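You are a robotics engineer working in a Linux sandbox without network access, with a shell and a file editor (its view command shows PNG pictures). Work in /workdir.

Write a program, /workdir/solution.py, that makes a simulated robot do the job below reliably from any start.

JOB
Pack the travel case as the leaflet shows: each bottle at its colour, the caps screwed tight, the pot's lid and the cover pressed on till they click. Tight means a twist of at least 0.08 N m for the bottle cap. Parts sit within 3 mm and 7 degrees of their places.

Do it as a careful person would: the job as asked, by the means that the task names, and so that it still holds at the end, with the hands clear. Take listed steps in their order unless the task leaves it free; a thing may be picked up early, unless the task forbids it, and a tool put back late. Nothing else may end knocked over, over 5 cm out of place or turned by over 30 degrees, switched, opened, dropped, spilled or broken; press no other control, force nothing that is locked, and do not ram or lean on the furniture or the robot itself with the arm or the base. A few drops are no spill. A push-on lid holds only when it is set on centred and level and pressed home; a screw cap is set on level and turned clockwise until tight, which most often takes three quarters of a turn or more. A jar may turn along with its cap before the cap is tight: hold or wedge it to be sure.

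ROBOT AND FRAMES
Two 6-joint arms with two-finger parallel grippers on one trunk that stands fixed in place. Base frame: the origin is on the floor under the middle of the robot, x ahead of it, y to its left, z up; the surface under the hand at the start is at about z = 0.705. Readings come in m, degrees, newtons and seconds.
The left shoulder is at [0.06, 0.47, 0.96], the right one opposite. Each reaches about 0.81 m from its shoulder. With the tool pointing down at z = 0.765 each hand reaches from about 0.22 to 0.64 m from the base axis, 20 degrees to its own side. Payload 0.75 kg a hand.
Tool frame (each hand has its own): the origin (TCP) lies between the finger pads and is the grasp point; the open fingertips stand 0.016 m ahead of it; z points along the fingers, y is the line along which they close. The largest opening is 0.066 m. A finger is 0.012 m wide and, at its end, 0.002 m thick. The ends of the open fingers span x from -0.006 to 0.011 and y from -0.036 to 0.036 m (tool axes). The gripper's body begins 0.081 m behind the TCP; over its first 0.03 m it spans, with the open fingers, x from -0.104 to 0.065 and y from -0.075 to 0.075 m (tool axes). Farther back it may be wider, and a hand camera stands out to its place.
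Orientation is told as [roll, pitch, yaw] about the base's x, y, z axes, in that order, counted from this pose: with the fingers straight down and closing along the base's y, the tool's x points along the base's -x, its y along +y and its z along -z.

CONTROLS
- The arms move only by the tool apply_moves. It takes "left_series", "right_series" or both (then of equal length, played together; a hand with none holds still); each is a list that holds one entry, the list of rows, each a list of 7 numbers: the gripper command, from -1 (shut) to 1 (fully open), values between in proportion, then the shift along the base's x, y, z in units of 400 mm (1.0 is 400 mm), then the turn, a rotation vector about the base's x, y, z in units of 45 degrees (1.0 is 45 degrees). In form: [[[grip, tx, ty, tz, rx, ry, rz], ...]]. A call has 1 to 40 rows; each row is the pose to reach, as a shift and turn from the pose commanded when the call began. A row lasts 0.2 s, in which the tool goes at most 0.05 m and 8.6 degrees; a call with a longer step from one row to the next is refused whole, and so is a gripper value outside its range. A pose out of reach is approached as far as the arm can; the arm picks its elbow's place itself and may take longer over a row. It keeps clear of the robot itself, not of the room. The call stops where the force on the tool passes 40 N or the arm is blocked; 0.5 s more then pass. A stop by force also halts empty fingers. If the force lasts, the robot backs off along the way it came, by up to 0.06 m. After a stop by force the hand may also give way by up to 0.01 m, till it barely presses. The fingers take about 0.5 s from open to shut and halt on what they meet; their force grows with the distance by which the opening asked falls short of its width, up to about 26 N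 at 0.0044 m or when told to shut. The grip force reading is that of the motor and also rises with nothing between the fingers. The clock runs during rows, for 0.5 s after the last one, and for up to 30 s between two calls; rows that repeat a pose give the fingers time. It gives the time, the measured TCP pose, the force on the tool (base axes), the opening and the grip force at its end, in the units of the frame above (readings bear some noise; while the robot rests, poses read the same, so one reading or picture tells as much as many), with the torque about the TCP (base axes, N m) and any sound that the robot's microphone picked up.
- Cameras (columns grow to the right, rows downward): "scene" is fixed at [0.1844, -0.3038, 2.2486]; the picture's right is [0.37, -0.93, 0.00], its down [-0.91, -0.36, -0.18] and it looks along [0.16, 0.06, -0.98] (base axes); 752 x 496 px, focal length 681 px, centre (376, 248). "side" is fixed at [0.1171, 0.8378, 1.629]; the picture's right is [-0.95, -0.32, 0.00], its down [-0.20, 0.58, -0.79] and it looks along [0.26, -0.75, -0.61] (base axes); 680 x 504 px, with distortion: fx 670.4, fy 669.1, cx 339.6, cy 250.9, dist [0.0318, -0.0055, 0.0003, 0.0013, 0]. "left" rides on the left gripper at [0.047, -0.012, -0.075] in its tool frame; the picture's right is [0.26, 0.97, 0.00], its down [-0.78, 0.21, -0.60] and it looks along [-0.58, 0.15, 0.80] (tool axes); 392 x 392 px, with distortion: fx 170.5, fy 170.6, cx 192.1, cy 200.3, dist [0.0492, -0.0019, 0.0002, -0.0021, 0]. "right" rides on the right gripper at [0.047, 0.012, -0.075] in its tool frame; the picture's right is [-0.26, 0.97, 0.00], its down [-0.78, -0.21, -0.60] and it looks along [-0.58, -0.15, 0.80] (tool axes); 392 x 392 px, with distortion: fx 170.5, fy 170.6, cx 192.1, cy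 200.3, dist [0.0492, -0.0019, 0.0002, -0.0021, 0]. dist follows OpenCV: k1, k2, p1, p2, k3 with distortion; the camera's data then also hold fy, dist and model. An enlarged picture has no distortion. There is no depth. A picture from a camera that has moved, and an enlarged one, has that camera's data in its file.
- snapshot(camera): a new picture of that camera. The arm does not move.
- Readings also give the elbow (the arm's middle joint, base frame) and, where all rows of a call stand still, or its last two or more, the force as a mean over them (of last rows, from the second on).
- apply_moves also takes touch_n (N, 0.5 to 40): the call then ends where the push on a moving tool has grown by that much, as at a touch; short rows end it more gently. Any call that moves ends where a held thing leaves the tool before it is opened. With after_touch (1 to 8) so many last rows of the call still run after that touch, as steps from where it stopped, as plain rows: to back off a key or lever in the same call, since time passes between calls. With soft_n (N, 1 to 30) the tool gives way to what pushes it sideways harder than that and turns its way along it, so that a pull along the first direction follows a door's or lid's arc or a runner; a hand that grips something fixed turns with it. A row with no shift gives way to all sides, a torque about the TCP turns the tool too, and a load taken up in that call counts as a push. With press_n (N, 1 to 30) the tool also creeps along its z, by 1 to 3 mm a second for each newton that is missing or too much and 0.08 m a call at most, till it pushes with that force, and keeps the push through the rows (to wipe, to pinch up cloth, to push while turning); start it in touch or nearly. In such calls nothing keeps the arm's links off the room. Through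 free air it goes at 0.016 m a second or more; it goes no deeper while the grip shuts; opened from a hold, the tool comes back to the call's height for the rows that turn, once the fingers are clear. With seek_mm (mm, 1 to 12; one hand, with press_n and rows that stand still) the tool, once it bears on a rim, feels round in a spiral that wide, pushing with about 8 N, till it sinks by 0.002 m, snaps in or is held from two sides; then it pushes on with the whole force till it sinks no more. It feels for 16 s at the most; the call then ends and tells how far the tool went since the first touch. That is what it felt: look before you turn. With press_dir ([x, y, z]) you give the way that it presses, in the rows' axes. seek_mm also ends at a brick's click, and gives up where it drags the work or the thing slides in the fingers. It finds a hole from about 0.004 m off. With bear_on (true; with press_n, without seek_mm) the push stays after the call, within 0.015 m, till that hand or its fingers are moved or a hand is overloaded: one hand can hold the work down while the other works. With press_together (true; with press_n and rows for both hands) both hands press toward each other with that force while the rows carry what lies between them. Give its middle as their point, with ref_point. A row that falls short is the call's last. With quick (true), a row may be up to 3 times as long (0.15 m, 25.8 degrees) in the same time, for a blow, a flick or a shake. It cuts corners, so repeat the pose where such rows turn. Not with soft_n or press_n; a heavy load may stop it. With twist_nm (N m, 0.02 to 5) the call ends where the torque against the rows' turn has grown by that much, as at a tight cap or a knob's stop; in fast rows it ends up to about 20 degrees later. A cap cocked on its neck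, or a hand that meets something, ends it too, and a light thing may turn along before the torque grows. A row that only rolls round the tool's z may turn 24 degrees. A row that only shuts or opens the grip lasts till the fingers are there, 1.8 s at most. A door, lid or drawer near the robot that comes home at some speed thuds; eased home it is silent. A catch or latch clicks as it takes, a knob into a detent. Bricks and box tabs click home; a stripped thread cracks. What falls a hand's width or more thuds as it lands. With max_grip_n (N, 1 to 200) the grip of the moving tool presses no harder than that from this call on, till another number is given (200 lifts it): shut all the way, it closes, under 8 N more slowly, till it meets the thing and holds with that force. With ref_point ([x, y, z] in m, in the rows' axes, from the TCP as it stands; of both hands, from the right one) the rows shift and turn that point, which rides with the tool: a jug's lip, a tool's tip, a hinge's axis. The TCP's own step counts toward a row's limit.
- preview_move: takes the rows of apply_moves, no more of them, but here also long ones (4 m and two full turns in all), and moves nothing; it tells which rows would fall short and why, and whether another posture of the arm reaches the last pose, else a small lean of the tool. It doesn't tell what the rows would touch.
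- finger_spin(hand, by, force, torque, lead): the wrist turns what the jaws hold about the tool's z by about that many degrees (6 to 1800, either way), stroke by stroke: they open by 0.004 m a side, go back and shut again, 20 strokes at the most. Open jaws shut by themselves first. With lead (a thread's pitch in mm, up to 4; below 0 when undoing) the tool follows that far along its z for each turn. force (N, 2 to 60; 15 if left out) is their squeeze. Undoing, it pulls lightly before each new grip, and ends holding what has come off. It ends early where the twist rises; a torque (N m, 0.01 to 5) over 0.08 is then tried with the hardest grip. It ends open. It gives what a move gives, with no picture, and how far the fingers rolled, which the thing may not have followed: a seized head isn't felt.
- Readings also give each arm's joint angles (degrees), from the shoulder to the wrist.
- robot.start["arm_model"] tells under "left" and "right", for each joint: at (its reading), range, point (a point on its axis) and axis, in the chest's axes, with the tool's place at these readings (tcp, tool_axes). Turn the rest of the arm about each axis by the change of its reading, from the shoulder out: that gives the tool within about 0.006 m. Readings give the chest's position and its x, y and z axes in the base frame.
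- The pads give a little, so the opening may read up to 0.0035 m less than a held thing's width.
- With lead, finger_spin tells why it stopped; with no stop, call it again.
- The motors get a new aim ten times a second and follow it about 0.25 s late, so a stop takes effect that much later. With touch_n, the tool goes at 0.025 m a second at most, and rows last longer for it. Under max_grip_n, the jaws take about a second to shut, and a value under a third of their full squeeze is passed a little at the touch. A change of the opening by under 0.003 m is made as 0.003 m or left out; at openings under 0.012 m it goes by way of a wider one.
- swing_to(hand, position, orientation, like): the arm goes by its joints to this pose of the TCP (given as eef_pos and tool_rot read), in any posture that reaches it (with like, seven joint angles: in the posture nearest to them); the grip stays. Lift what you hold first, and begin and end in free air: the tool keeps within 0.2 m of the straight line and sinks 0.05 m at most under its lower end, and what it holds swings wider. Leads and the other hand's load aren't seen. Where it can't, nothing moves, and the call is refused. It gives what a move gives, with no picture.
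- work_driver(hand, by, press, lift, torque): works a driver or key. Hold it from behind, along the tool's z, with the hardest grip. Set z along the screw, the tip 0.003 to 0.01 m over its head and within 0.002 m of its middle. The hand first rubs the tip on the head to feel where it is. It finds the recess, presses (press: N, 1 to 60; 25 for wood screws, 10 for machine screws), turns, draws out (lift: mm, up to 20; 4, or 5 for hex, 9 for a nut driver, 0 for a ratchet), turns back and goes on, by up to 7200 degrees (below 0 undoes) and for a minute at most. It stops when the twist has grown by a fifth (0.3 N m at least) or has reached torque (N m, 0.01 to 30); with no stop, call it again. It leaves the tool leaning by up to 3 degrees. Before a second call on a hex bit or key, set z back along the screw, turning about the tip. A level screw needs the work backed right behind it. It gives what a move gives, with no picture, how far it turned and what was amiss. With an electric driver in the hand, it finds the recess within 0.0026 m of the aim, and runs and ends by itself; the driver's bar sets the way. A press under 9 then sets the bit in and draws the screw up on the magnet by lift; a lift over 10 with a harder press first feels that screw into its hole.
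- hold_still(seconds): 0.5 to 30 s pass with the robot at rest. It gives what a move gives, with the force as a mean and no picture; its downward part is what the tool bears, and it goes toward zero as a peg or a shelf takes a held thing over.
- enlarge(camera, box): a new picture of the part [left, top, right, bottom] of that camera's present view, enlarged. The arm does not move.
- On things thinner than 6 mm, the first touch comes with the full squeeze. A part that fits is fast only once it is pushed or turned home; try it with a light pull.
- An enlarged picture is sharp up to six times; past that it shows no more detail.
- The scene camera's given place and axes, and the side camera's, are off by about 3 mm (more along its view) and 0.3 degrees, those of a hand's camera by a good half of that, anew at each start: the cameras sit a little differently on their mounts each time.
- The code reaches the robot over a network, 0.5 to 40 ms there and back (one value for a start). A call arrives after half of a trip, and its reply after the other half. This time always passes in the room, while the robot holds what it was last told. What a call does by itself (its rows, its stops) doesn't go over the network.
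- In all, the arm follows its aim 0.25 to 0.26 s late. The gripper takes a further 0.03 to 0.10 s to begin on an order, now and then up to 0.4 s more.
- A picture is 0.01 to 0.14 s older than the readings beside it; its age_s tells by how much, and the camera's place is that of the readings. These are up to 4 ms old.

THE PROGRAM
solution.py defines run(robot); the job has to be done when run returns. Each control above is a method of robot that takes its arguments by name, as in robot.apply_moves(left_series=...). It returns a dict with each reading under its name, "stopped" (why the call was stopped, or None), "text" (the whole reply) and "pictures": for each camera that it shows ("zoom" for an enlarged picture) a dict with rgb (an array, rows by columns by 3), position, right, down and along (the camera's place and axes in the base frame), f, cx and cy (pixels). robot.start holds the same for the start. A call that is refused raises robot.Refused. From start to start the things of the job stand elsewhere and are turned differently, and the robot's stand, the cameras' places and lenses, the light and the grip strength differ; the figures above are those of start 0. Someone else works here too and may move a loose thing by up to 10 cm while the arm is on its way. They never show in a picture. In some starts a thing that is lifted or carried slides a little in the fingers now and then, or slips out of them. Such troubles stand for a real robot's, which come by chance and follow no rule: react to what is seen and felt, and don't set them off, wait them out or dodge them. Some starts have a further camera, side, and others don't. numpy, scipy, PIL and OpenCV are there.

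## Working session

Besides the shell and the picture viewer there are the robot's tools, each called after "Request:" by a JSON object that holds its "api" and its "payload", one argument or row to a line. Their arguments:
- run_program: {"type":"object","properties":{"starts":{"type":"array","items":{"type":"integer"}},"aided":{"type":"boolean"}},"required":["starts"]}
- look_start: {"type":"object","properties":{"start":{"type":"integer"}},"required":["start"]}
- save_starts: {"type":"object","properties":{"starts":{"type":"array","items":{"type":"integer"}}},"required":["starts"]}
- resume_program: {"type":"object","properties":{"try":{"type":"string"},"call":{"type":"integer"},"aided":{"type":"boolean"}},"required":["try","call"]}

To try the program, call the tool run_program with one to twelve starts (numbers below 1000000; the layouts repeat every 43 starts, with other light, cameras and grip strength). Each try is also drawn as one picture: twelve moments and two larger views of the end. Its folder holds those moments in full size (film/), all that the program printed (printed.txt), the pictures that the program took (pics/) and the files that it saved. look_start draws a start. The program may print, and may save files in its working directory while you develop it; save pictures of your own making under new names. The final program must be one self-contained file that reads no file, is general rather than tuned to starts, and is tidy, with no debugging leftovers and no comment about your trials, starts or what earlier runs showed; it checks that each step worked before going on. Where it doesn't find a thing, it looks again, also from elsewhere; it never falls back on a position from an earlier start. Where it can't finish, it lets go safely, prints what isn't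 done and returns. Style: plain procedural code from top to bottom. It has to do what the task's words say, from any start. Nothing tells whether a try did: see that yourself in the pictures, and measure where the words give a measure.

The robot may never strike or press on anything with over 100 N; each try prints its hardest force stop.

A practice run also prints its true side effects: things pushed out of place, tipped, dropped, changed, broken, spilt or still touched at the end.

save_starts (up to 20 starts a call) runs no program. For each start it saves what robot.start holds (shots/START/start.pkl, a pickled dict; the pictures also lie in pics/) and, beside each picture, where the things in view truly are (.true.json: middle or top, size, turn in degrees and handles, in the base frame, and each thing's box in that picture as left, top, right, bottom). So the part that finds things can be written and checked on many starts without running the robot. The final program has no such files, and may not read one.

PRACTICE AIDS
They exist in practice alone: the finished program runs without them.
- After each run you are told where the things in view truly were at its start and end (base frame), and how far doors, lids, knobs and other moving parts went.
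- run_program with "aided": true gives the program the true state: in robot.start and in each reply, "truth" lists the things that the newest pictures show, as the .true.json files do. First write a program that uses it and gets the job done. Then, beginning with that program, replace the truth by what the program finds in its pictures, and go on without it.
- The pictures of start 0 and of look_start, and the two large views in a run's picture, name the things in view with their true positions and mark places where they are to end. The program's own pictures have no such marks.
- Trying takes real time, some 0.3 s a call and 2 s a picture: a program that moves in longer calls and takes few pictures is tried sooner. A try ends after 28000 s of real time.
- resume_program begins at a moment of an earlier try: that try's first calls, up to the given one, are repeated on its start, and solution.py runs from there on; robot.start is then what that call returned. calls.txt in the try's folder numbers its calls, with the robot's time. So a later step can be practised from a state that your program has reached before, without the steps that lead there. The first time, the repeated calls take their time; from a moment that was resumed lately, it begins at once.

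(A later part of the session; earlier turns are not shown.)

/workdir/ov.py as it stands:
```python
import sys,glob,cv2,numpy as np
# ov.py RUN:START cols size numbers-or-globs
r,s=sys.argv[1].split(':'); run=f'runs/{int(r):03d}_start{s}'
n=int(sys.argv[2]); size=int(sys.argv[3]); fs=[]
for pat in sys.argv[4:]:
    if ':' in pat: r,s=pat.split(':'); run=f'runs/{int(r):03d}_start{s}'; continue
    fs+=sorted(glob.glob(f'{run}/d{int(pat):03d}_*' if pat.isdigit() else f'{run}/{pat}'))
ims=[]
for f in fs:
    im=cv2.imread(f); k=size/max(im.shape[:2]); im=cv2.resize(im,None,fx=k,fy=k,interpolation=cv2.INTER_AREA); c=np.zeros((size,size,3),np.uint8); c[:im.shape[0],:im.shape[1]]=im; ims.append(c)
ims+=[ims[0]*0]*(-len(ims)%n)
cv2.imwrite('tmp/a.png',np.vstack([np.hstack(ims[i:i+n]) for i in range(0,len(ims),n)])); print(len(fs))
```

Request:
{"api": "run_program", "payload": {
  "starts": [30,31,32,33,34,35,36,37,38,39,40,41],
  "aided": false
}}

```text
start 30: the program ran to its end; ended at 1390 s after 978 calls; force stops 0; side effects: wipe loose was pushed out of place; picture: runs/035_start30/film.png
truly, at the start (base frame, m): travel case middle [0.46, -0.07, 0.726], turned -90.0 degrees; pink travel bottle middle [0.517, 0.143, 0.75], turned -122.0 degrees; yellow travel bottle middle [0.587, 0.039, 0.75], turned -107.0 degrees; green travel bottle middle [0.455, 0.182, 0.75], turned 95.0 degrees; travel cream pot middle [0.342, -0.177, 0.729], turned -31.0 degrees; guest soap middle [0.375, 0.036, 0.739], turned 18.0 degrees; bottle cap middle [0.326, -0.039, 0.72], turned 115.0 degrees; bottle cap middle [0.332, 0.08, 0.72], turned -168.0 degrees; bottle cap middle [0.401, 0.155, 0.72], turned 169.0 degrees; pot lid middle [0.304, -0.297,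 0.717], turned 150.0 degrees; clear case cover middle [0.617, -0.215, 0.739], turned -1.0 degrees; travel kit board middle [0.455, -0.07, 0.708], turned -90.0 degrees
truly, at the end (base frame, m): travel case middle [0.413, -0.12, 0.726], turned -67.0 degrees; pink travel bottle middle [0.384, -0.047, 0.756], turned 5.0 degrees; yellow travel bottle middle [0.398, -0.082, 0.756], turned -117.0 degrees; green travel bottle middle [0.412, -0.118, 0.756], turned 43.0 degrees; travel cream pot middle [0.429, -0.157, 0.747], turned -114.0 degrees; guest soap middle [0.444, -0.195, 0.749], turned 112.0 degrees; bottle cap middle [0.412, -0.118, 0.792], turned -24.0 degrees; bottle cap middle [0.398, -0.082, 0.792], turned 7.0 degrees; bottle cap middle [0.384, -0.047, 0.792], turned -72.0 degrees; pot lid middle [0.429, -0.157, 0.764], turned -143.0 degrees; clear case cover middle [0.413, -0.12, 0.777], turned 112.0 degrees; travel case leaflet middle [0.45, -0.585, 0.838], turned -107.0 degrees
Setback: the right arm was stopped on its way
The case is packed.
Unsure: the yellow cap is screwed down, but its twist was not felt
Unsure: the green cap is screwed down, but its twist was not felt

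start 31: the program ran to its end; ended at 1230 s after 888 calls; force stops 0; side effects: none; picture: runs/035_start31/film.png
truly, at the start (base frame, m): travel case middle [0.508, 0.04, 0.726], turned -4.0 degrees; pink travel bottle middle [0.572, 0.237, 0.75], turned 71.0 degrees; yellow travel bottle middle [0.539, 0.155, 0.75], turned -174.0 degrees; green travel bottle middle [0.503, 0.277, 0.75], turned 176.0 degrees; travel cream pot middle [0.36, -0.098, 0.729], turned -69.0 degrees; guest soap middle [0.517, -0.052, 0.739], turned 81.0 degrees; bottle cap middle [0.348, 0.099, 0.72], turned -33.0 degrees; bottle cap middle [0.322, 0.146, 0.72], turned 29.0 degrees; bottle cap middle [0.329, 0.21, 0.72], turned 75.0 degrees; pot lid middle [0.443, -0.165, 0.717], turned -15.0 degrees; clear case cover middle [0.619, -0.124, 0.739], turned 81.0 degrees; travel kit board middle [0.47, 0.024, 0.708], turned -89.0 degrees
truly, at the end (base frame, m): travel case middle [0.485, 0.093, 0.726], turned -4.0 degrees; pink travel bottle middle [0.406, 0.098, 0.756], turned 34.0 degrees; yellow travel bottle middle [0.444, 0.096, 0.756], turned 40.0 degrees; green travel bottle middle [0.482, 0.093, 0.756], turned -44.0 degrees; travel cream pot middle [0.524, 0.09, 0.747], turned 18.0 degrees; guest soap middle [0.565, 0.087, 0.749], turned -5.0 degrees; bottle cap middle [0.406, 0.098, 0.792], turned 13.0 degrees; bottle cap middle [0.482, 0.093, 0.792], turned 3.0 degrees; bottle cap middle [0.444, 0.096, 0.792], turned 54.0 degrees; pot lid middle [0.524, 0.09, 0.764], turned -5.0 degrees; clear case cover middle [0.485, 0.093, 0.777], turned 176.0 degrees; travel case leaflet middle [0.48, -0.49, 0.838], turned -110.0 degrees
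The case is packed.

start 32: the program ran to its end; ended at 1168 s after 829 calls; force stops 0; side effects: none; picture: runs/035_start32/film.png
truly, at the start (base frame, m): travel case middle [0.475, -0.026, 0.726], turned -90.0 degrees; pink travel bottle middle [0.573, 0.194, 0.75], turned -99.0 degrees; yellow travel bottle middle [0.53, 0.134, 0.75], turned -90.0 degrees; green travel bottle middle [0.516, 0.223, 0.75], turned -179.0 degrees; travel cream pot middle [0.336, -0.122, 0.729], turned -10.0 degrees; guest soap middle [0.409, -0.02, 0.739], turned 150.0 degrees; bottle cap middle [0.37, 0.04, 0.72], turned 22.0 degrees; bottle cap middle [0.319, 0.145, 0.72], turned -21.0 degrees; bottle cap middle [0.398, 0.24, 0.718], turned -177.0 degrees; pot lid middle [0.364, -0.268, 0.717], turned -124.0 degrees; clear case cover middle [0.553, -0.127, 0.739], turned 87.0 degrees; travel kit board middle [0.47, -0.026, 0.708], turned -90.0 degrees; travel case leaflet middle [0.443, -0.549, 0.838], turned -107.0 degrees; cotton wipe middle [0.74, -0.233, 0.707], its own corners [[0.699, -0.283, 0.706], [0.764, -0.29, 0.708], [0.78, -0.183, 0.706], [0.715, -0.176, 0.707]], 100% lying open
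truly, at the end (base frame, m): travel case middle [0.452, 0.097, 0.726], turned -79.0 degrees; pink travel bottle middle [0.436, 0.175, 0.756], turned -83.0 degrees; yellow travel bottle middle [0.444, 0.137, 0.756], turned 55.0 degrees; green travel bottle middle [0.451, 0.1, 0.756], turned -27.0 degrees; travel cream pot middle [0.459, 0.059, 0.747], turned 2.0 degrees; guest soap middle [0.467, 0.018, 0.749], turned 102.0 degrees; bottle cap middle [0.444, 0.137, 0.792], turned -98.0 degrees; bottle cap middle [0.451, 0.1, 0.792], turned 135.0 degrees; bottle cap middle [0.436, 0.175, 0.792], turned 95.0 degrees; pot lid middle [0.459, 0.059, 0.764], turned 158.0 degrees; clear case cover middle [0.452, 0.097, 0.777], turned 102.0 degrees; travel case leaflet middle [0.443, -0.549, 0.838], turned -107.0 degrees
The case is packed.

start 33: the program ran to its end; ended at 1221 s after 886 calls; force stops 0; side effects: none; picture: runs/035_start33/film.png
truly, at the start (base frame, m): travel case middle [0.414, -0.142, 0.726], turned 173.0 degrees; pink travel bottle middle [0.548, 0.03, 0.75], turned -150.0 degrees; yellow travel bottle middle [0.461, 0.008, 0.75], turned -75.0 degrees; green travel bottle middle [0.431, 0.064, 0.75], turned 51.0 degrees; travel cream pot middle [0.311, -0.223, 0.729], turned 107.0 degrees; guest soap middle [0.249, -0.213, 0.739], turned -160.0 degrees; bottle cap middle [0.277, -0.042, 0.72], turned 57.0 degrees; bottle cap middle [0.396, 0.008, 0.72], turned -85.0 degrees; bottle cap middle [0.363, 0.09, 0.72], turned -91.0 degrees; pot lid middle [0.328, -0.422, 0.717], turned 139.0 degrees; clear case cover middle [0.534, -0.324, 0.739], turned 126.0 degrees; travel kit board middle [0.402, -0.169, 0.708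], turned -92.0 degrees
truly, at the end (base frame, m): travel case middle [0.411, -0.141, 0.726], turned 172.0 degrees; pink travel bottle middle [0.489, -0.151, 0.756], turned -37.0 degrees; yellow travel bottle middle [0.452, -0.147, 0.756], turned 61.0 degrees; green travel bottle middle [0.414, -0.142, 0.756], turned 165.0 degrees; travel cream pot middle [0.372, -0.136, 0.747], turned 70.0 degrees; guest soap middle [0.332, -0.13, 0.749], turned 171.0 degrees; bottle cap middle [0.414, -0.142, 0.792], turned 59.0 degrees; bottle cap middle [0.452, -0.147, 0.792], turned -87.0 degrees; bottle cap middle [0.489, -0.151, 0.792], turned 104.0 degrees; pot lid middle [0.372, -0.136, 0.764], turned 100.0 degrees; clear case cover middle [0.411, -0.141, 0.777], turned 172.0 degrees; travel case leaflet middle [0.401, -0.694, 0.838], turned -106.0 degrees
Setback: the cover is not in the fingers as it should be
Setback: the cover is not where it was
The case is packed.

start 34: the program ran to its end; ended at 1080 s after 814 calls; force stops 0; side effects: none; picture: runs/035_start34/film.png
truly, at the start (base frame, m): travel case middle [0.403, -0.164, 0.726], turned -175.0 degrees; pink travel bottle middle [0.588, 0.096, 0.75], turned -143.0 degrees; yellow travel bottle middle [0.504, 0.059, 0.75], turned -88.0 degrees; green travel bottle middle [0.422, 0.127, 0.75], turned -170.0 degrees; travel cream pot middle [0.32, -0.26, 0.729], turned 164.0 degrees; guest soap middle [0.42, -0.328, 0.739], turned 84.0 degrees; bottle cap middle [0.359, -0.048, 0.72], turned -116.0 degrees; bottle cap middle [0.342, 0.017, 0.72], turned -40.0 degrees; bottle cap middle [0.31, 0.116, 0.72], turned -47.0 degrees; pot lid middle [0.363, -0.362, 0.717],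 turned 8.0 degrees; clear case cover middle [0.573, -0.234, 0.759], turned -88.0 degrees; travel kit board middle [0.45, -0.103, 0.708], turned -88.0 degrees; travel case leaflet middle [0.444, -0.642, 0.838], turned -109.0 degrees; cotton wipe middle [0.74, -0.333, 0.707], its own corners [[0.699, -0.383, 0.706], [0.764, -0.389, 0.708], [0.781, -0.282, 0.706], [0.715, -0.276, 0.707]], 100% lying open
truly, at the end (base frame, m): travel case middle [0.407, -0.164, 0.726], turned -175.0 degrees; pink travel bottle middle [0.485, -0.157, 0.756], turned 55.0 degrees; yellow travel bottle middle [0.448, -0.161, 0.756], turned 78.0 degrees; green travel bottle middle [0.41, -0.164, 0.756], turned 3.0 degrees; travel cream pot middle [0.368, -0.167, 0.747], turned 154.0 degrees; guest soap middle [0.327, -0.17, 0.749], turned 5.0 degrees; bottle cap middle [0.485, -0.157, 0.792], turned -44.0 degrees; bottle cap middle [0.448, -0.161, 0.792], turned 4.0 degrees; bottle cap middle [0.41, -0.164, 0.792], turned 0.0 degrees; pot lid middle [0.368, -0.167, 0.764], turned 12.0 degrees; clear case cover middle [0.407, -0.164, 0.777], turned 5.0 degrees; travel case leaflet middle [0.444, -0.642, 0.838], turned -109.0 degrees
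The case is packed.

start 35: the program ran to its end; ended at 1272 s after 948 calls; force stops 0; side effects: wipe loose was pushed out of place; picture: runs/035_start35/film.png
truly, at the start (base frame, m): travel case middle [0.41, -0.12, 0.726], turned -90.0 degrees; pink travel bottle middle [0.438, 0.193, 0.721], turned -1.0 degrees; yellow travel bottle middle [0.485, 0.036, 0.75], turned 67.0 degrees; green travel bottle middle [0.365, 0.195, 0.721], turned 177.0 degrees; travel cream pot middle [0.265, -0.213, 0.729], turned -153.0 degrees; guest soap middle [0.498, -0.059, 0.739], turned 19.0 degrees; bottle cap middle [0.267, 0.02, 0.72], turned 176.0 degrees; bottle cap middle [0.318, 0.04, 0.72], turned -90.0 degrees; bottle cap middle [0.309, 0.103, 0.72], turned -49.0 degrees; pot lid middle [0.295, -0.367, 0.717], turned -67.0 degrees; clear case cover middle [0.586, -0.212, 0.738], turned 129.0 degrees; travel kit board middle [0.405, -0.12, 0.708], turned -90.0 degrees; cotton wipe middle [0.69, -0.333, 0.707], its own corners [[0.649, -0.383, 0.706], [0.714, -0.39, 0.708], [0.731, -0.283, 0.706], [0.666, -0.276, 0.706]], 100% lying open; travel case leaflet middle [0.413, -0.652, 0.838], turned -108.0 degrees; cotton wipe middle [0.726, -0.453, 0.726], its own corners [[0.731, -0.495, 0.724], [0.763, -0.438, 0.724], [0.764, -0.435, 0.726], [0.732, -0.493, 0.727]], 57% lying open; cotton wipe middle [0.722, -0.451, 0.721], its own corners [[0.717, -0.409, 0.721], [0.685, -0.466, 0.72], [0.685, -0.469, 0.722], [0.716, -0.411, 0.724]], 57% lying open
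truly, at the end (base frame, m): travel case middle [0.411, -0.124, 0.726], turned -91.0 degrees; pink travel bottle middle [0.412, -0.045, 0.756], turned -44.0 degrees; yellow travel bottle middle [0.412, -0.083, 0.756], turned 179.0 degrees; green travel bottle middle [0.411, -0.121, 0.756], turned 79.0 degrees; travel cream pot middle [0.411, -0.163, 0.747], turned 132.0 degrees; guest soap middle [0.41, -0.204, 0.749], turned -91.0 degrees; bottle cap middle [0.412, -0.045, 0.792], turned 58.0 degrees; bottle cap middle [0.411, -0.121, 0.792], turned 62.0 degrees; bottle cap middle [0.412, -0.083, 0.792], turned -21.0 degrees; pot lid middle [0.411, -0.163, 0.764], turned -111.0 degrees; clear case cover middle [0.411, -0.124, 0.777], turned -91.0 degrees; travel case leaflet middle [0.413, -0.652, 0.838], turned -108.0 degrees
Setback: the right arm was stopped on its way
The case is packed.

start 36: the program ran to its end; ended at 1585 s after 1179 calls; force stops 0; side effects: none; picture: runs/035_start36/film.png
truly, at the start (base frame, m): travel case middle [0.51, -0.12, 0.726], turned -90.0 degrees; pink travel bottle middle [0.663, 0.084, 0.75], turned -112.0 degrees; yellow travel bottle middle [0.539, 0.04, 0.75], turned 165.0 degrees; green travel bottle middle [0.473, 0.077, 0.75], turned 104.0 degrees; travel cream pot middle [0.42, -0.187, 0.729], turned 21.0 degrees; guest soap middle [0.349, -0.156, 0.739], turned -97.0 degrees; bottle cap middle [0.363, -0.071, 0.72], turned -53.0 degrees; bottle cap middle [0.435, -0.03, 0.72], turned 117.0 degrees; bottle cap middle [0.438, 0.125, 0.72], turned 72.0 degrees; pot lid middle [0.358, -0.335, 0.717], turned -22.0 degrees; clear case cover middle [0.621, -0.156, 0.739], turned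 103.0 degrees; travel kit board middle [0.505, -0.12, 0.708], turned -90.0 degrees
truly, at the end (base frame, m): travel case middle [0.48, -0.285, 0.726], turned -41.0 degrees; pink travel bottle middle [0.42, -0.233, 0.756], turned -136.0 degrees; yellow travel bottle middle [0.448, -0.258, 0.756], turned -120.0 degrees; green travel bottle middle [0.477, -0.283, 0.756], turned 38.0 degrees; travel cream pot middle [0.509, -0.309, 0.747], turned 131.0 degrees; guest soap middle [0.54, -0.336, 0.749], turned 139.0 degrees; bottle cap middle [0.448, -0.258, 0.792], turned -149.0 degrees; bottle cap middle [0.42, -0.233, 0.792], turned 34.0 degrees; bottle cap middle [0.477, -0.283, 0.792], turned -135.0 degrees; pot lid middle [0.509, -0.309, 0.764], turned -77.0 degrees; clear case cover middle [0.48, -0.285, 0.777], turned -41.0 degrees; travel case leaflet middle [0.524, -0.649, 0.838], turned -107.0 degrees
Setback: the pink bottle does not go into its place
Setback: the right arm was stopped on its way
The case is packed.
Unsure: the pink cap is screwed down, but its twist was not felt

start 37: the program ran to its end; ended at 1159 s after 834 calls; force stops 0; side effects: none; picture: runs/035_start37/film.png
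truly, at the start (base frame, m): travel case middle [0.378, 0.031, 0.726], turned -154.0 degrees; pink travel bottle middle [0.561, 0.258, 0.75], turned -165.0 degrees; yellow travel bottle middle [0.453, 0.156, 0.75], turned -99.0 degrees; green travel bottle middle [0.412, 0.255, 0.75], turned -83.0 degrees; travel cream pot middle [0.326, -0.11, 0.729], turned -139.0 degrees; guest soap middle [0.394, -0.1, 0.739], turned 75.0 degrees; bottle cap middle [0.36, 0.142, 0.72], turned 145.0 degrees; bottle cap middle [0.333, 0.197, 0.72], turned 7.0 degrees; bottle cap middle [0.327, 0.269, 0.72], turned -90.0 degrees; pot lid middle [0.311, -0.191, 0.717], turned 3.0 degrees; clear case cover middle [0.549, -0.038, 0.739], turned -79.0 degrees; travel kit board middle [0.439, 0.029, 0.708], turned -91.0 degrees
truly, at the end (base frame, m): travel case middle [0.378, 0.036, 0.726], turned -154.0 degrees; pink travel bottle middle [0.45, 0.07, 0.756], turned -90.0 degrees; yellow travel bottle middle [0.415, 0.055, 0.756], turned 79.0 degrees; green travel bottle middle [0.38, 0.038, 0.756], turned 47.0 degrees; travel cream pot middle [0.343, 0.02, 0.747], turned 50.0 degrees; guest soap middle [0.306, 0.003, 0.749], turned 26.0 degrees; bottle cap middle [0.38, 0.038, 0.792], turned -80.0 degrees; bottle cap middle [0.415, 0.055, 0.792], turned -161.0 degrees; bottle cap middle [0.45, 0.07, 0.792], turned -22.0 degrees; pot lid middle [0.343, 0.02, 0.764], turned 148.0 degrees; clear case cover middle [0.378, 0.036, 0.777], turned -154.0 degrees; travel case leaflet middle [0.466, -0.486, 0.838], turned -112.0 degrees
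Setback: the cap is not in the fingers as it should be
The case is packed.
Unsure: the yellow cap is screwed down, but its twist was not felt

start 38: the program ran to its end; ended at 1559 s after 1239 calls; force stops 0; side effects: none; picture: runs/035_start38/film.png
truly, at the start (base frame, m): travel case middle [0.457, 0.032, 0.726], turned -165.0 degrees; pink travel bottle middle [0.548, 0.196, 0.75], turned -89.0 degrees; yellow travel bottle middle [0.524, 0.131, 0.75], turned -89.0 degrees; green travel bottle middle [0.521, 0.293, 0.721], turned 179.0 degrees; travel cream pot middle [0.335, -0.165, 0.729], turned -130.0 degrees; guest soap middle [0.484, -0.2, 0.739], turned 37.0 degrees; bottle cap middle [0.299, 0.102, 0.719], turned 109.0 degrees; bottle cap middle [0.298, 0.166, 0.718], turned -103.0 degrees; bottle cap middle [0.411, 0.226, 0.72], turned 47.0 degrees; pot lid middle [0.349, -0.251, 0.717], turned -116.0 degrees; clear case cover middle [0.606, -0.163, 0.739], turned 82.0 degrees; travel kit board middle [0.465, -0.03, 0.708], turned -89.0 degrees
truly, at the end (base frame, m): travel case middle [0.41, 0.045, 0.726], turned -141.0 degrees; pink travel bottle middle [0.471, 0.095, 0.756], turned 142.0 degrees; yellow travel bottle middle [0.442, 0.071, 0.756], turned -120.0 degrees; green travel bottle middle [0.413, 0.046, 0.756], turned 51.0 degrees; travel cream pot middle [0.381, 0.02, 0.747], turned 59.0 degrees; guest soap middle [0.349, -0.006, 0.749], turned -141.0 degrees; bottle cap middle [0.442, 0.071, 0.792], turned 139.0 degrees; bottle cap middle [0.413, 0.046, 0.792], turned 38.0 degrees; bottle cap middle [0.471, 0.095, 0.792], turned -106.0 degrees; pot lid middle [0.381, 0.02, 0.764], turned 43.0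 degrees; clear case cover middle [0.41, 0.045, 0.777], turned 39.0 degrees; travel case leaflet middle [0.438, -0.538, 0.838], turned -107.0 degrees
Setback: no way was found to the next thing
Setback: the soap has not stayed in its place
The case is packed.
Unsure: the pink cap is screwed down, but its twist was not felt

start 39: the program ran to its end; ended at 1219 s after 893 calls; force stops 0; side effects: none; picture: runs/035_start39/film.png
truly, at the start (base frame, m): travel case middle [0.415, 0.019, 0.726], turned -88.0 degrees; pink travel bottle middle [0.515, 0.26, 0.75], turned 156.0 degrees; yellow travel bottle middle [0.504, 0.186, 0.75], turned -75.0 degrees; green travel bottle middle [0.399, 0.198, 0.75], turned 154.0 degrees; travel cream pot middle [0.346, -0.141, 0.729], turned 77.0 degrees; guest soap middle [0.433, -0.237, 0.739], turned 118.0 degrees; bottle cap middle [0.351, 0.067, 0.72], turned 155.0 degrees; bottle cap middle [0.302, 0.11, 0.72], turned 104.0 degrees; bottle cap middle [0.286, 0.235, 0.72], turned 127.0 degrees; pot lid middle [0.368, -0.223, 0.717], turned 1.0 degrees; clear case cover middle [0.532, -0.092, 0.739], turned -87.0 degrees; travel kit board middle [0.41, 0.019, 0.708], turned -88.0 degrees
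truly, at the end (base frame, m): travel case middle [0.425, 0.029, 0.726], turned -81.0 degrees; pink travel bottle middle [0.412, 0.107, 0.756], turned -5.0 degrees; yellow travel bottle middle [0.419, 0.069, 0.756], turned 165.0 degrees; green travel bottle middle [0.424, 0.032, 0.756], turned 151.0 degrees; travel cream pot middle [0.432, -0.01, 0.747], turned -7.0 degrees; guest soap middle [0.438, -0.05, 0.749], turned -81.0 degrees; bottle cap middle [0.424, 0.032, 0.792], turned 140.0 degrees; bottle cap middle [0.419, 0.069, 0.792], turned 85.0 degrees; bottle cap middle [0.412, 0.107, 0.792], turned 150.0 degrees; pot lid middle [0.432, -0.01, 0.764], turned 177.0 degrees; clear case cover middle [0.425, 0.029, 0.777], turned -80.0 degrees; travel case leaflet middle [0.405, -0.5, 0.838], turned -108.0 degrees
The case is packed.

start 40: the program ran to its end; ended at 875 s after 805 calls; force stops 0; side effects: none; picture: runs/035_start40/film.png
truly, at the start (base frame, m): travel case middle [0.465, -0.017, 0.726], turned -90.0 degrees; pink travel bottle middle [0.562, 0.279, 0.75], turned -20.0 degrees; yellow travel bottle middle [0.537, 0.178, 0.75], turned 163.0 degrees; green travel bottle middle [0.471, 0.253, 0.75], turned 43.0 degrees; travel cream pot middle [0.392, -0.098, 0.729], turned -164.0 degrees; guest soap middle [0.432, -0.198, 0.739], turned -87.0 degrees; bottle cap middle [0.407, 0.095, 0.72], turned 120.0 degrees; bottle cap middle [0.282, 0.193, 0.718], turned 132.0 degrees; bottle cap middle [0.333, 0.26, 0.72], turned 163.0 degrees; pot lid middle [0.329, -0.222, 0.717], turned -105.0 degrees; clear case cover middle [0.613, -0.098, 0.739], turned 127.0 degrees; travel kit board middle [0.447, 0.031, 0.708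], turned -90.0 degrees
truly, at the end (base frame, m): travel case middle [0.465, 0.079, 0.726], turned -91.0 degrees; pink travel bottle middle [0.466, 0.158, 0.756], turned -113.0 degrees; yellow travel bottle middle [0.537, 0.178, 0.75], turned 163.0 degrees; green travel bottle middle [0.465, 0.083, 0.756], turned -46.0 degrees; travel cream pot middle [0.392, -0.098, 0.729], turned -164.0 degrees; guest soap middle [0.432, -0.198, 0.739], turned -87.0 degrees; bottle cap middle [0.407, 0.095, 0.72], turned 120.0 degrees; bottle cap middle [0.282, 0.193, 0.718], turned 132.0 degrees; bottle cap middle [0.333, 0.26, 0.72], turned 163.0 degrees; pot lid middle [0.329, -0.222, 0.717], turned -105.0 degrees; clear case cover middle [0.613, -0.098, 0.739], turned 127.0 degrees; travel case leaflet middle [0.456, -0.495, 0.838], turned -110.0 degrees
Setback: no way was found to the next thing
Setback: no way was found to the next thing
Setback: no way was found to the next thing
Setback: no way was found to the next thing
Setback: no way was found to the next thing
Setback: no way was found to the next thing
Setback: no way was found to the next thing
Setback: no way was found to the next thing
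Setback: no way was found to the next thing
Setback: no way was found to the next thing
Setback: no way was found to the next thing
Setback: no way was found to the next thing
Setback: no way was found to the next thing
Setback: no way was found to the next thing
Not done: yellow bottle, pink cap, yellow cap, green cap, pot, lid, soap, cover

start 41: the program ran to its end; ended at 1321 s after 897 calls; force stops 0; side effects: none; picture: runs/035_start41/film.png
truly, at the start (base frame, m): travel case middle [0.449, -0.038, 0.726], turned -90.0 degrees; pink travel bottle middle [0.514, 0.282, 0.721], turned 3.0 degrees; yellow travel bottle middle [0.509, 0.155, 0.75], turned -165.0 degrees; green travel bottle middle [0.45, 0.182, 0.75], turned -90.0 degrees; travel cream pot middle [0.302, -0.104, 0.729], turned 36.0 degrees; guest soap middle [0.533, 0.086, 0.739], turned -121.0 degrees; bottle cap middle [0.391, 0.048, 0.72], turned 159.0 degrees; bottle cap middle [0.411, 0.126, 0.72], turned -160.0 degrees; bottle cap middle [0.386, 0.228, 0.718], turned 97.0 degrees; pot lid middle [0.355, -0.2, 0.717], turned -44.0 degrees; clear case cover middle [0.598, -0.106, 0.739], turned -76.0 degrees; travel kit board middle [0.444, -0.038, 0.708], turned -90.0 degrees
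truly, at the end (base frame, m): travel case middle [0.423, -0.082, 0.726], turned -46.0 degrees; pink travel bottle middle [0.368, -0.025, 0.756], turned 141.0 degrees; yellow travel bottle middle [0.395, -0.053, 0.756], turned -3.0 degrees; green travel bottle middle [0.421, -0.081, 0.756], turned 174.0 degrees; travel cream pot middle [0.451, -0.111, 0.747], turned -10.0 degrees; guest soap middle [0.479, -0.14, 0.749], turned 134.0 degrees; bottle cap middle [0.395, -0.053, 0.792], turned -89.0 degrees; bottle cap middle [0.368, -0.025, 0.792], turned 173.0 degrees; bottle cap middle [0.421, -0.081, 0.792], turned 111.0 degrees; pot lid middle [0.451, -0.111, 0.764], turned -15.0 degrees; clear case cover middle [0.423, -0.082, 0.777], turned -46.0 degrees; travel case leaflet middle [0.462, -0.55, 0.838], turned -108.0 degrees
The case is packed.
```

```bash
cd /workdir; for s in 30 35; do echo "== $s"; grep -n -E "MOVE|PLAN|TROUBLE|HALT|put back|SURVEY \['" runs/035_start$s/log.txt | tail -22 | cut -c1-230| sed 's/  */ /g'; done; echo; grep -n -E "MOVE|PLAN|TROUBLE|HALT|put back|STATE round" runs/035_start40/log.txt | head -20 | cut -c1-200
```

```text
== 30
254:MOVE pink cap left False 0.025 t411
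271:PLAN cap 5.4 [('r', 0, 39, -4)] 27 0.0
272:MOVE pink cap right True 0.025 t477
340:PLAN cap 12.9 [('l', 14, 33, -10), ('r', 0, 41, -8)] 599 0.0
341:MOVE yellow cap left False 0.025 t631
359:PLAN cap 5.6 [('r', 0, 41, -8)] 27 0.0
360:MOVE yellow cap right True 0.025 t692
437:PLAN cap 5.6 [('r', 0, 41, -12)] 27 0.0
438:MOVE green cap right True 0.025 t887
515:PLAN pot 5.9 [('r', 12, 43, -16)] 148 0.0
516:MOVE pot right True 0.038 t1098
548:PLAN lid 7.8 [('r', 9, 43, -16)] 284 0.0
549:MOVE lid right True 0.038 t1147
588:PLAN soap 4.9 [('r', 11, 44, -20)] 2 0.0
589:MOVE soap right True 0.036 t1193
622:PLAN cover 12.9 [('r', 21, 54, -19), ('r', 3, 41, -13)] 130 0.0
623:MOVE cover right False 0.05 t1260
631:HALT 40 [ 28. 29.9 73.3 -109.4 25.3 -56.7] [ 13.7 50.1 43.6 22.5 79.9 -77. ] ['stopped in row 8 (right hand): the held thing left the tool; the commanded pose is now the measured one']
632:TROUBLE the right arm was stopped on its way
634:SURVEY ['cover']
646:PLAN cover 6.0 [('r', 6, 41, -13)] 2 0.0
647:MOVE cover right True 0.014 t1302
== 35
312:PLAN cap 5.8 [('r', 0, 41, -8)] 27 0.0
313:MOVE yellow cap right True 0.025 t585
380:PLAN cap 5.9 [('r', 0, 41, -12)] 27 0.0
381:MOVE green cap right True 0.025 t736
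448:PLAN pot 6.2 [('r', 12, 41, -16)] 172 0.0
449:MOVE pot right True 0.038 t888
481:PLAN lid 8.1 [('r', 10, 41, -16)] 284 0.0
482:MOVE lid right True 0.038 t951
516:PLAN soap 4.9 [('r', 11, 41, -20)] 2 0.0
517:MOVE soap right True 0.036 t1007
525:HALT 33 [ 31.5 24.4 106.1 19.8 42.2 -71.8] [45. 46.6 58.8 -7.6 60.8 28.4] ['stopped in row 4 (right hand): the held thing left the tool; the commanded pose is now the measured one']
526:TROUBLE the right arm was stopped on its way
528:SURVEY ['soap']
535:PLAN soap 4.9 [('r', 11, 41, -20)] 2 0.0
536:MOVE soap right True 0.036 t1038
569:PLAN cover 27.5 [('r', 37, 40, 6), ('l', 13, 38, 3), ('r', 4, 41, -12)] 208 0.2617993877991494
570:MOVE cover right False 0.002 t1098
586:SURVEY ['cover']
597:PLAN cover 10.1 [('l', 13, 38, 3), ('r', 4, 41, -12)] 75 0.0
598:MOVE cover left False 0.05 t1152
617:PLAN cover 4.5 [('r', 4, 41, -12)] 2 0.0
618:MOVE cover right True 0.014 t1205

163:STATE round 201
164:PLAN case 11.5 [('l', 2, 47, 8)] 2 0.0
165:MOVE case left False 0.0485 t188
189:STATE round 239
190:PLAN bottle 4.0 [('l', 12, 47, 16)] 2 0.0
191:MOVE pink bottle left True 0.032 t227
224:STATE round 297
225:PLAN bottle 4.0 [('l', 12, 47, 8)] 2 0.0
226:MOVE green bottle left True 0.032 t296
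260:STATE round 349
261:PLAN bottle 4.0 [('l', 12, 47, 12)] 2 0.0
262:TROUBLE no way was found to the next thing
280:STATE round 384
281:TROUBLE no way was found to the next thing
299:STATE round 419
300:TROUBLE no way was found to the next thing
318:STATE round 454
319:TROUBLE no way was found to the next thing
337:STATE round 489
338:TROUBLE no way was found to the next thing
```

View /workdir/runs/035_start35/film.png

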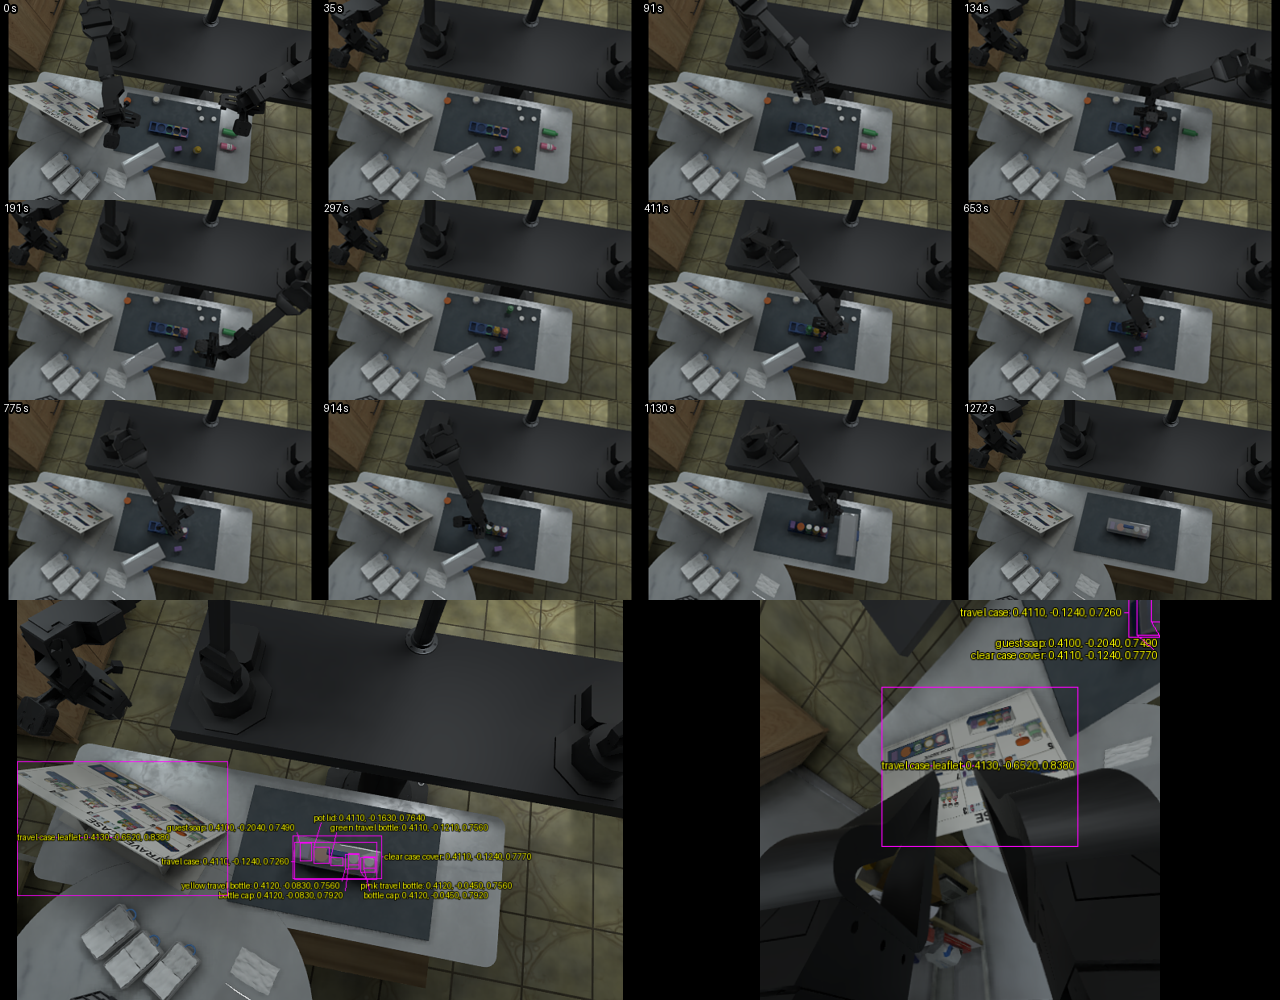

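```bash
cd /workdir; sed -n 565,600p runs/035_start35/log.txt | cut -c1-170| sed 's/  */ /g'; sed -n 618,665p runs/035_start30/log.txt | cut -c1-170| sed 's/  */ /g' | grep -v " low"
```

```text
 [117]
SURVEY []
 [118]
STATE round 827
PLAN cover 27.5 [('r', 37, 40, 6), ('l', 13, 38, 3), ('r', 4, 41, -12)] 208 0.2617993877991494
MOVE cover right False 0.002 t1098
look cover [-0.5 -0.6 0. ] [ 0. 0. -0.6] 0.98
 [119]
 at t1123 z21.2 [-0.9 1.9 -0.4] [-0.1 0.1 0. ] Fz-5 Mz-0.12 w9.9 
 shut t1125 z22.4 [-1.9 2.4 -1.5] [-0. 0.3 0.1] Fz-0 Mz-0.07 w1.9 
 lifted t1126 z45.2 [-0.1 3.1 0.6] [ 0.1 -0.3 0.3] Fz-9 Mz-0.10 w1.9 
held cover [-0.8 0. -0.2] [ 0.7 -0. 1.3] 0.40
 [120]
held cover [0.9 0. 0.7] [ 2.4 -0.2 -0.1] 0.30
 [121]
 low14 t1132 z30.1 [ 0.5 -0.9 -1. ] [-0.2 -0. -0.3] Fz4 Mz0.16 w1.9 
 low9 t1133 z26.5 [ 0.1 -0.9 -1.8] [-0.2 -0.1 -0.1] Fz5 Mz0.13 w1.9 
 low5 t1134 z22.8 [ 0.2 -0.7 -2.7] [-0.2 0.1 -0.3] Fz5 Mz0.15 w1.9 
 low0 t1135 z16.8 [-0. -1.1 -1.1] [-0.2 0.1 -0.3] Fz4 Mz0.17 w1.9 
 open t1137 z17.3 [ 0.5 -1.2 -0.5] [-0.2 0. -0.4] Fz-7 Mz-0.08 w11.0 
 survey cover 0.40 [-3.2 1.1 -0.7]
SURVEY ['cover']
 [122]
 guess cover 0.71 0.97 [400.5 80.3 738.1] 0.0
 guess cover 0.63 0.21 [401. 85.6 739. ] -0.0
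 guess cover 0.52 0.40 [213.8 75. 761.1] 1.0
 guess cover 0.52 0.39 [213.8 75.1 761. ] 1.0
 guess cover 0.52 0.14 [ 443.7 -153.7 759. ] 1.0
 guess cover 0.52 0.14 [ 442.8 -153.3 759. ] 1.0
 guess cover 0.50 0.11 [ 397.2 -143.7 739. ] 0.0
 guess cover 1.00 0.20 [ 405.7 -118.3 777.9] 1.0
STATE round 870
PLAN cover 10.1 [('l', 13, 38, 3), ('r', 4, 41, -12)] 75 0.0
MOVE cover left False 0.05 t1152
look cover [-2.3 -1.4 -1.3] [ 0. -0. -0.2] 0.80
 [123]
 [126]
SURVEY []
 [127]
STATE round 890
PLAN cover 12.9 [('r', 21, 54, -19), ('r', 3, 41, -13)] 130 0.0
MOVE cover right False 0.05 t1260
look cover [0.3 2. 0.7] [-0. 0. -0.9] 0.80
 [128]
 at t1281 z38.5 [ 0.1 -0.4 0.5] [ 0.1 -0.1 0.1] Fz2 Mz0.10 w66.0 
 shut t1283 z38.2 [ 0.1 -0.5 0.8] [0.1 0. 0.2] Fz5 Mz0.12 w49.4 
 lifted t1284 z54.7 [ 3.4 -0. 9.4] [ 0.1 -1. 0.1] Fz-8 Mz-0.13 w49.2 
held cover [-0.2 -0. -1.6] [-1.1 -0.1 -0. ] 0.81
 [129]
HALT 40 [ 28. 29.9 73.3 -109.4 25.3 -56.7] [ 13.7 50.1 43.6 22.5 79.9 -77. ] ['stopped in row 8 (right hand): the held thing left the tool; the commanded pos
TROUBLE the right arm was stopped on its way
 open t1289 z198.2 [ 0.2 -0. 0.4] [ 0. -0. 0.] Fz2 Mz0.05 w10.1 
SURVEY ['cover']
 [130]
 guess cover 0.63 0.85 [ 662.2 -234.1 751.7] 1.0
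 guess cover 0.63 0.84 [ 662.2 -234.1 751.6] 1.0
 guess cover 0.52 0.13 [ 673.5 -188.2 732.8] -0.0
 guess cover 0.51 0.60 [ 653.8 -229.9 756.8] 1.0
 guess cover 0.51 0.60 [ 654. -230. 756.7] 1.0
 guess cover 0.50 0.17 [ 447.5 -131.8 759. ] 1.0
 guess cover 0.50 0.17 [ 446.8 -130.2 758.9] 1.0
 guess cover 0.50 0.30 [ 641.8 -265.8 739.3] 0.0
 guess cover 1.00 0.09 [ 406.1 -124.7 778.6] 1.0
STATE round 924
PLAN cover 6.0 [('r', 6, 41, -13)] 2 0.0
MOVE cover right True 0.014 t1302
look cover [-1.8 -1.7 6. ] [-0.6 1.9 -0.5] 0.62
 [131]
 at t1333 z97.8 [ 0.6 0.3 -1.3] [ 0.2 -0.4 -0.2] Fz6 Mz0.28 w31.7 
 shut t1335 z97.9 [ 0.8 -0.1 -1.4] [-0.1 -0.3 0.2] Fz9 Mz-0.15 w13.2 
 lifted t1336 z107.2 [ 5.4 -1.5 14.3] [-0.3 -1.6 0.3] Fz-6 Mz0.15 w13.2 
held cover [ 1.4 -0.1 0.2] [-0.2 -1. 0.2] 0.72
 [132]
stands [([-6.0, -10.0, -5.0], -3.6), ([6.0, 15.0, 5.0], inf)]
held cover [-0. 0.1 -1.8] [ 1.1 -0.4 0. ] 0.83
 [133]
look case [-0.9 -0.5 0.2] [-0. -0. 0.] 0.69
 [134]
 offer t1362 z132.9 [-0.1 -0. 0.7] [ 0.1 0.1 -0.1] Fz2 Mz0.25 w13.2 
```

```bash
cd /workdir; python3 ov.py 035:35 4 480 118 119 120 122 035:30 127 130 131 132
```

```text
8
```

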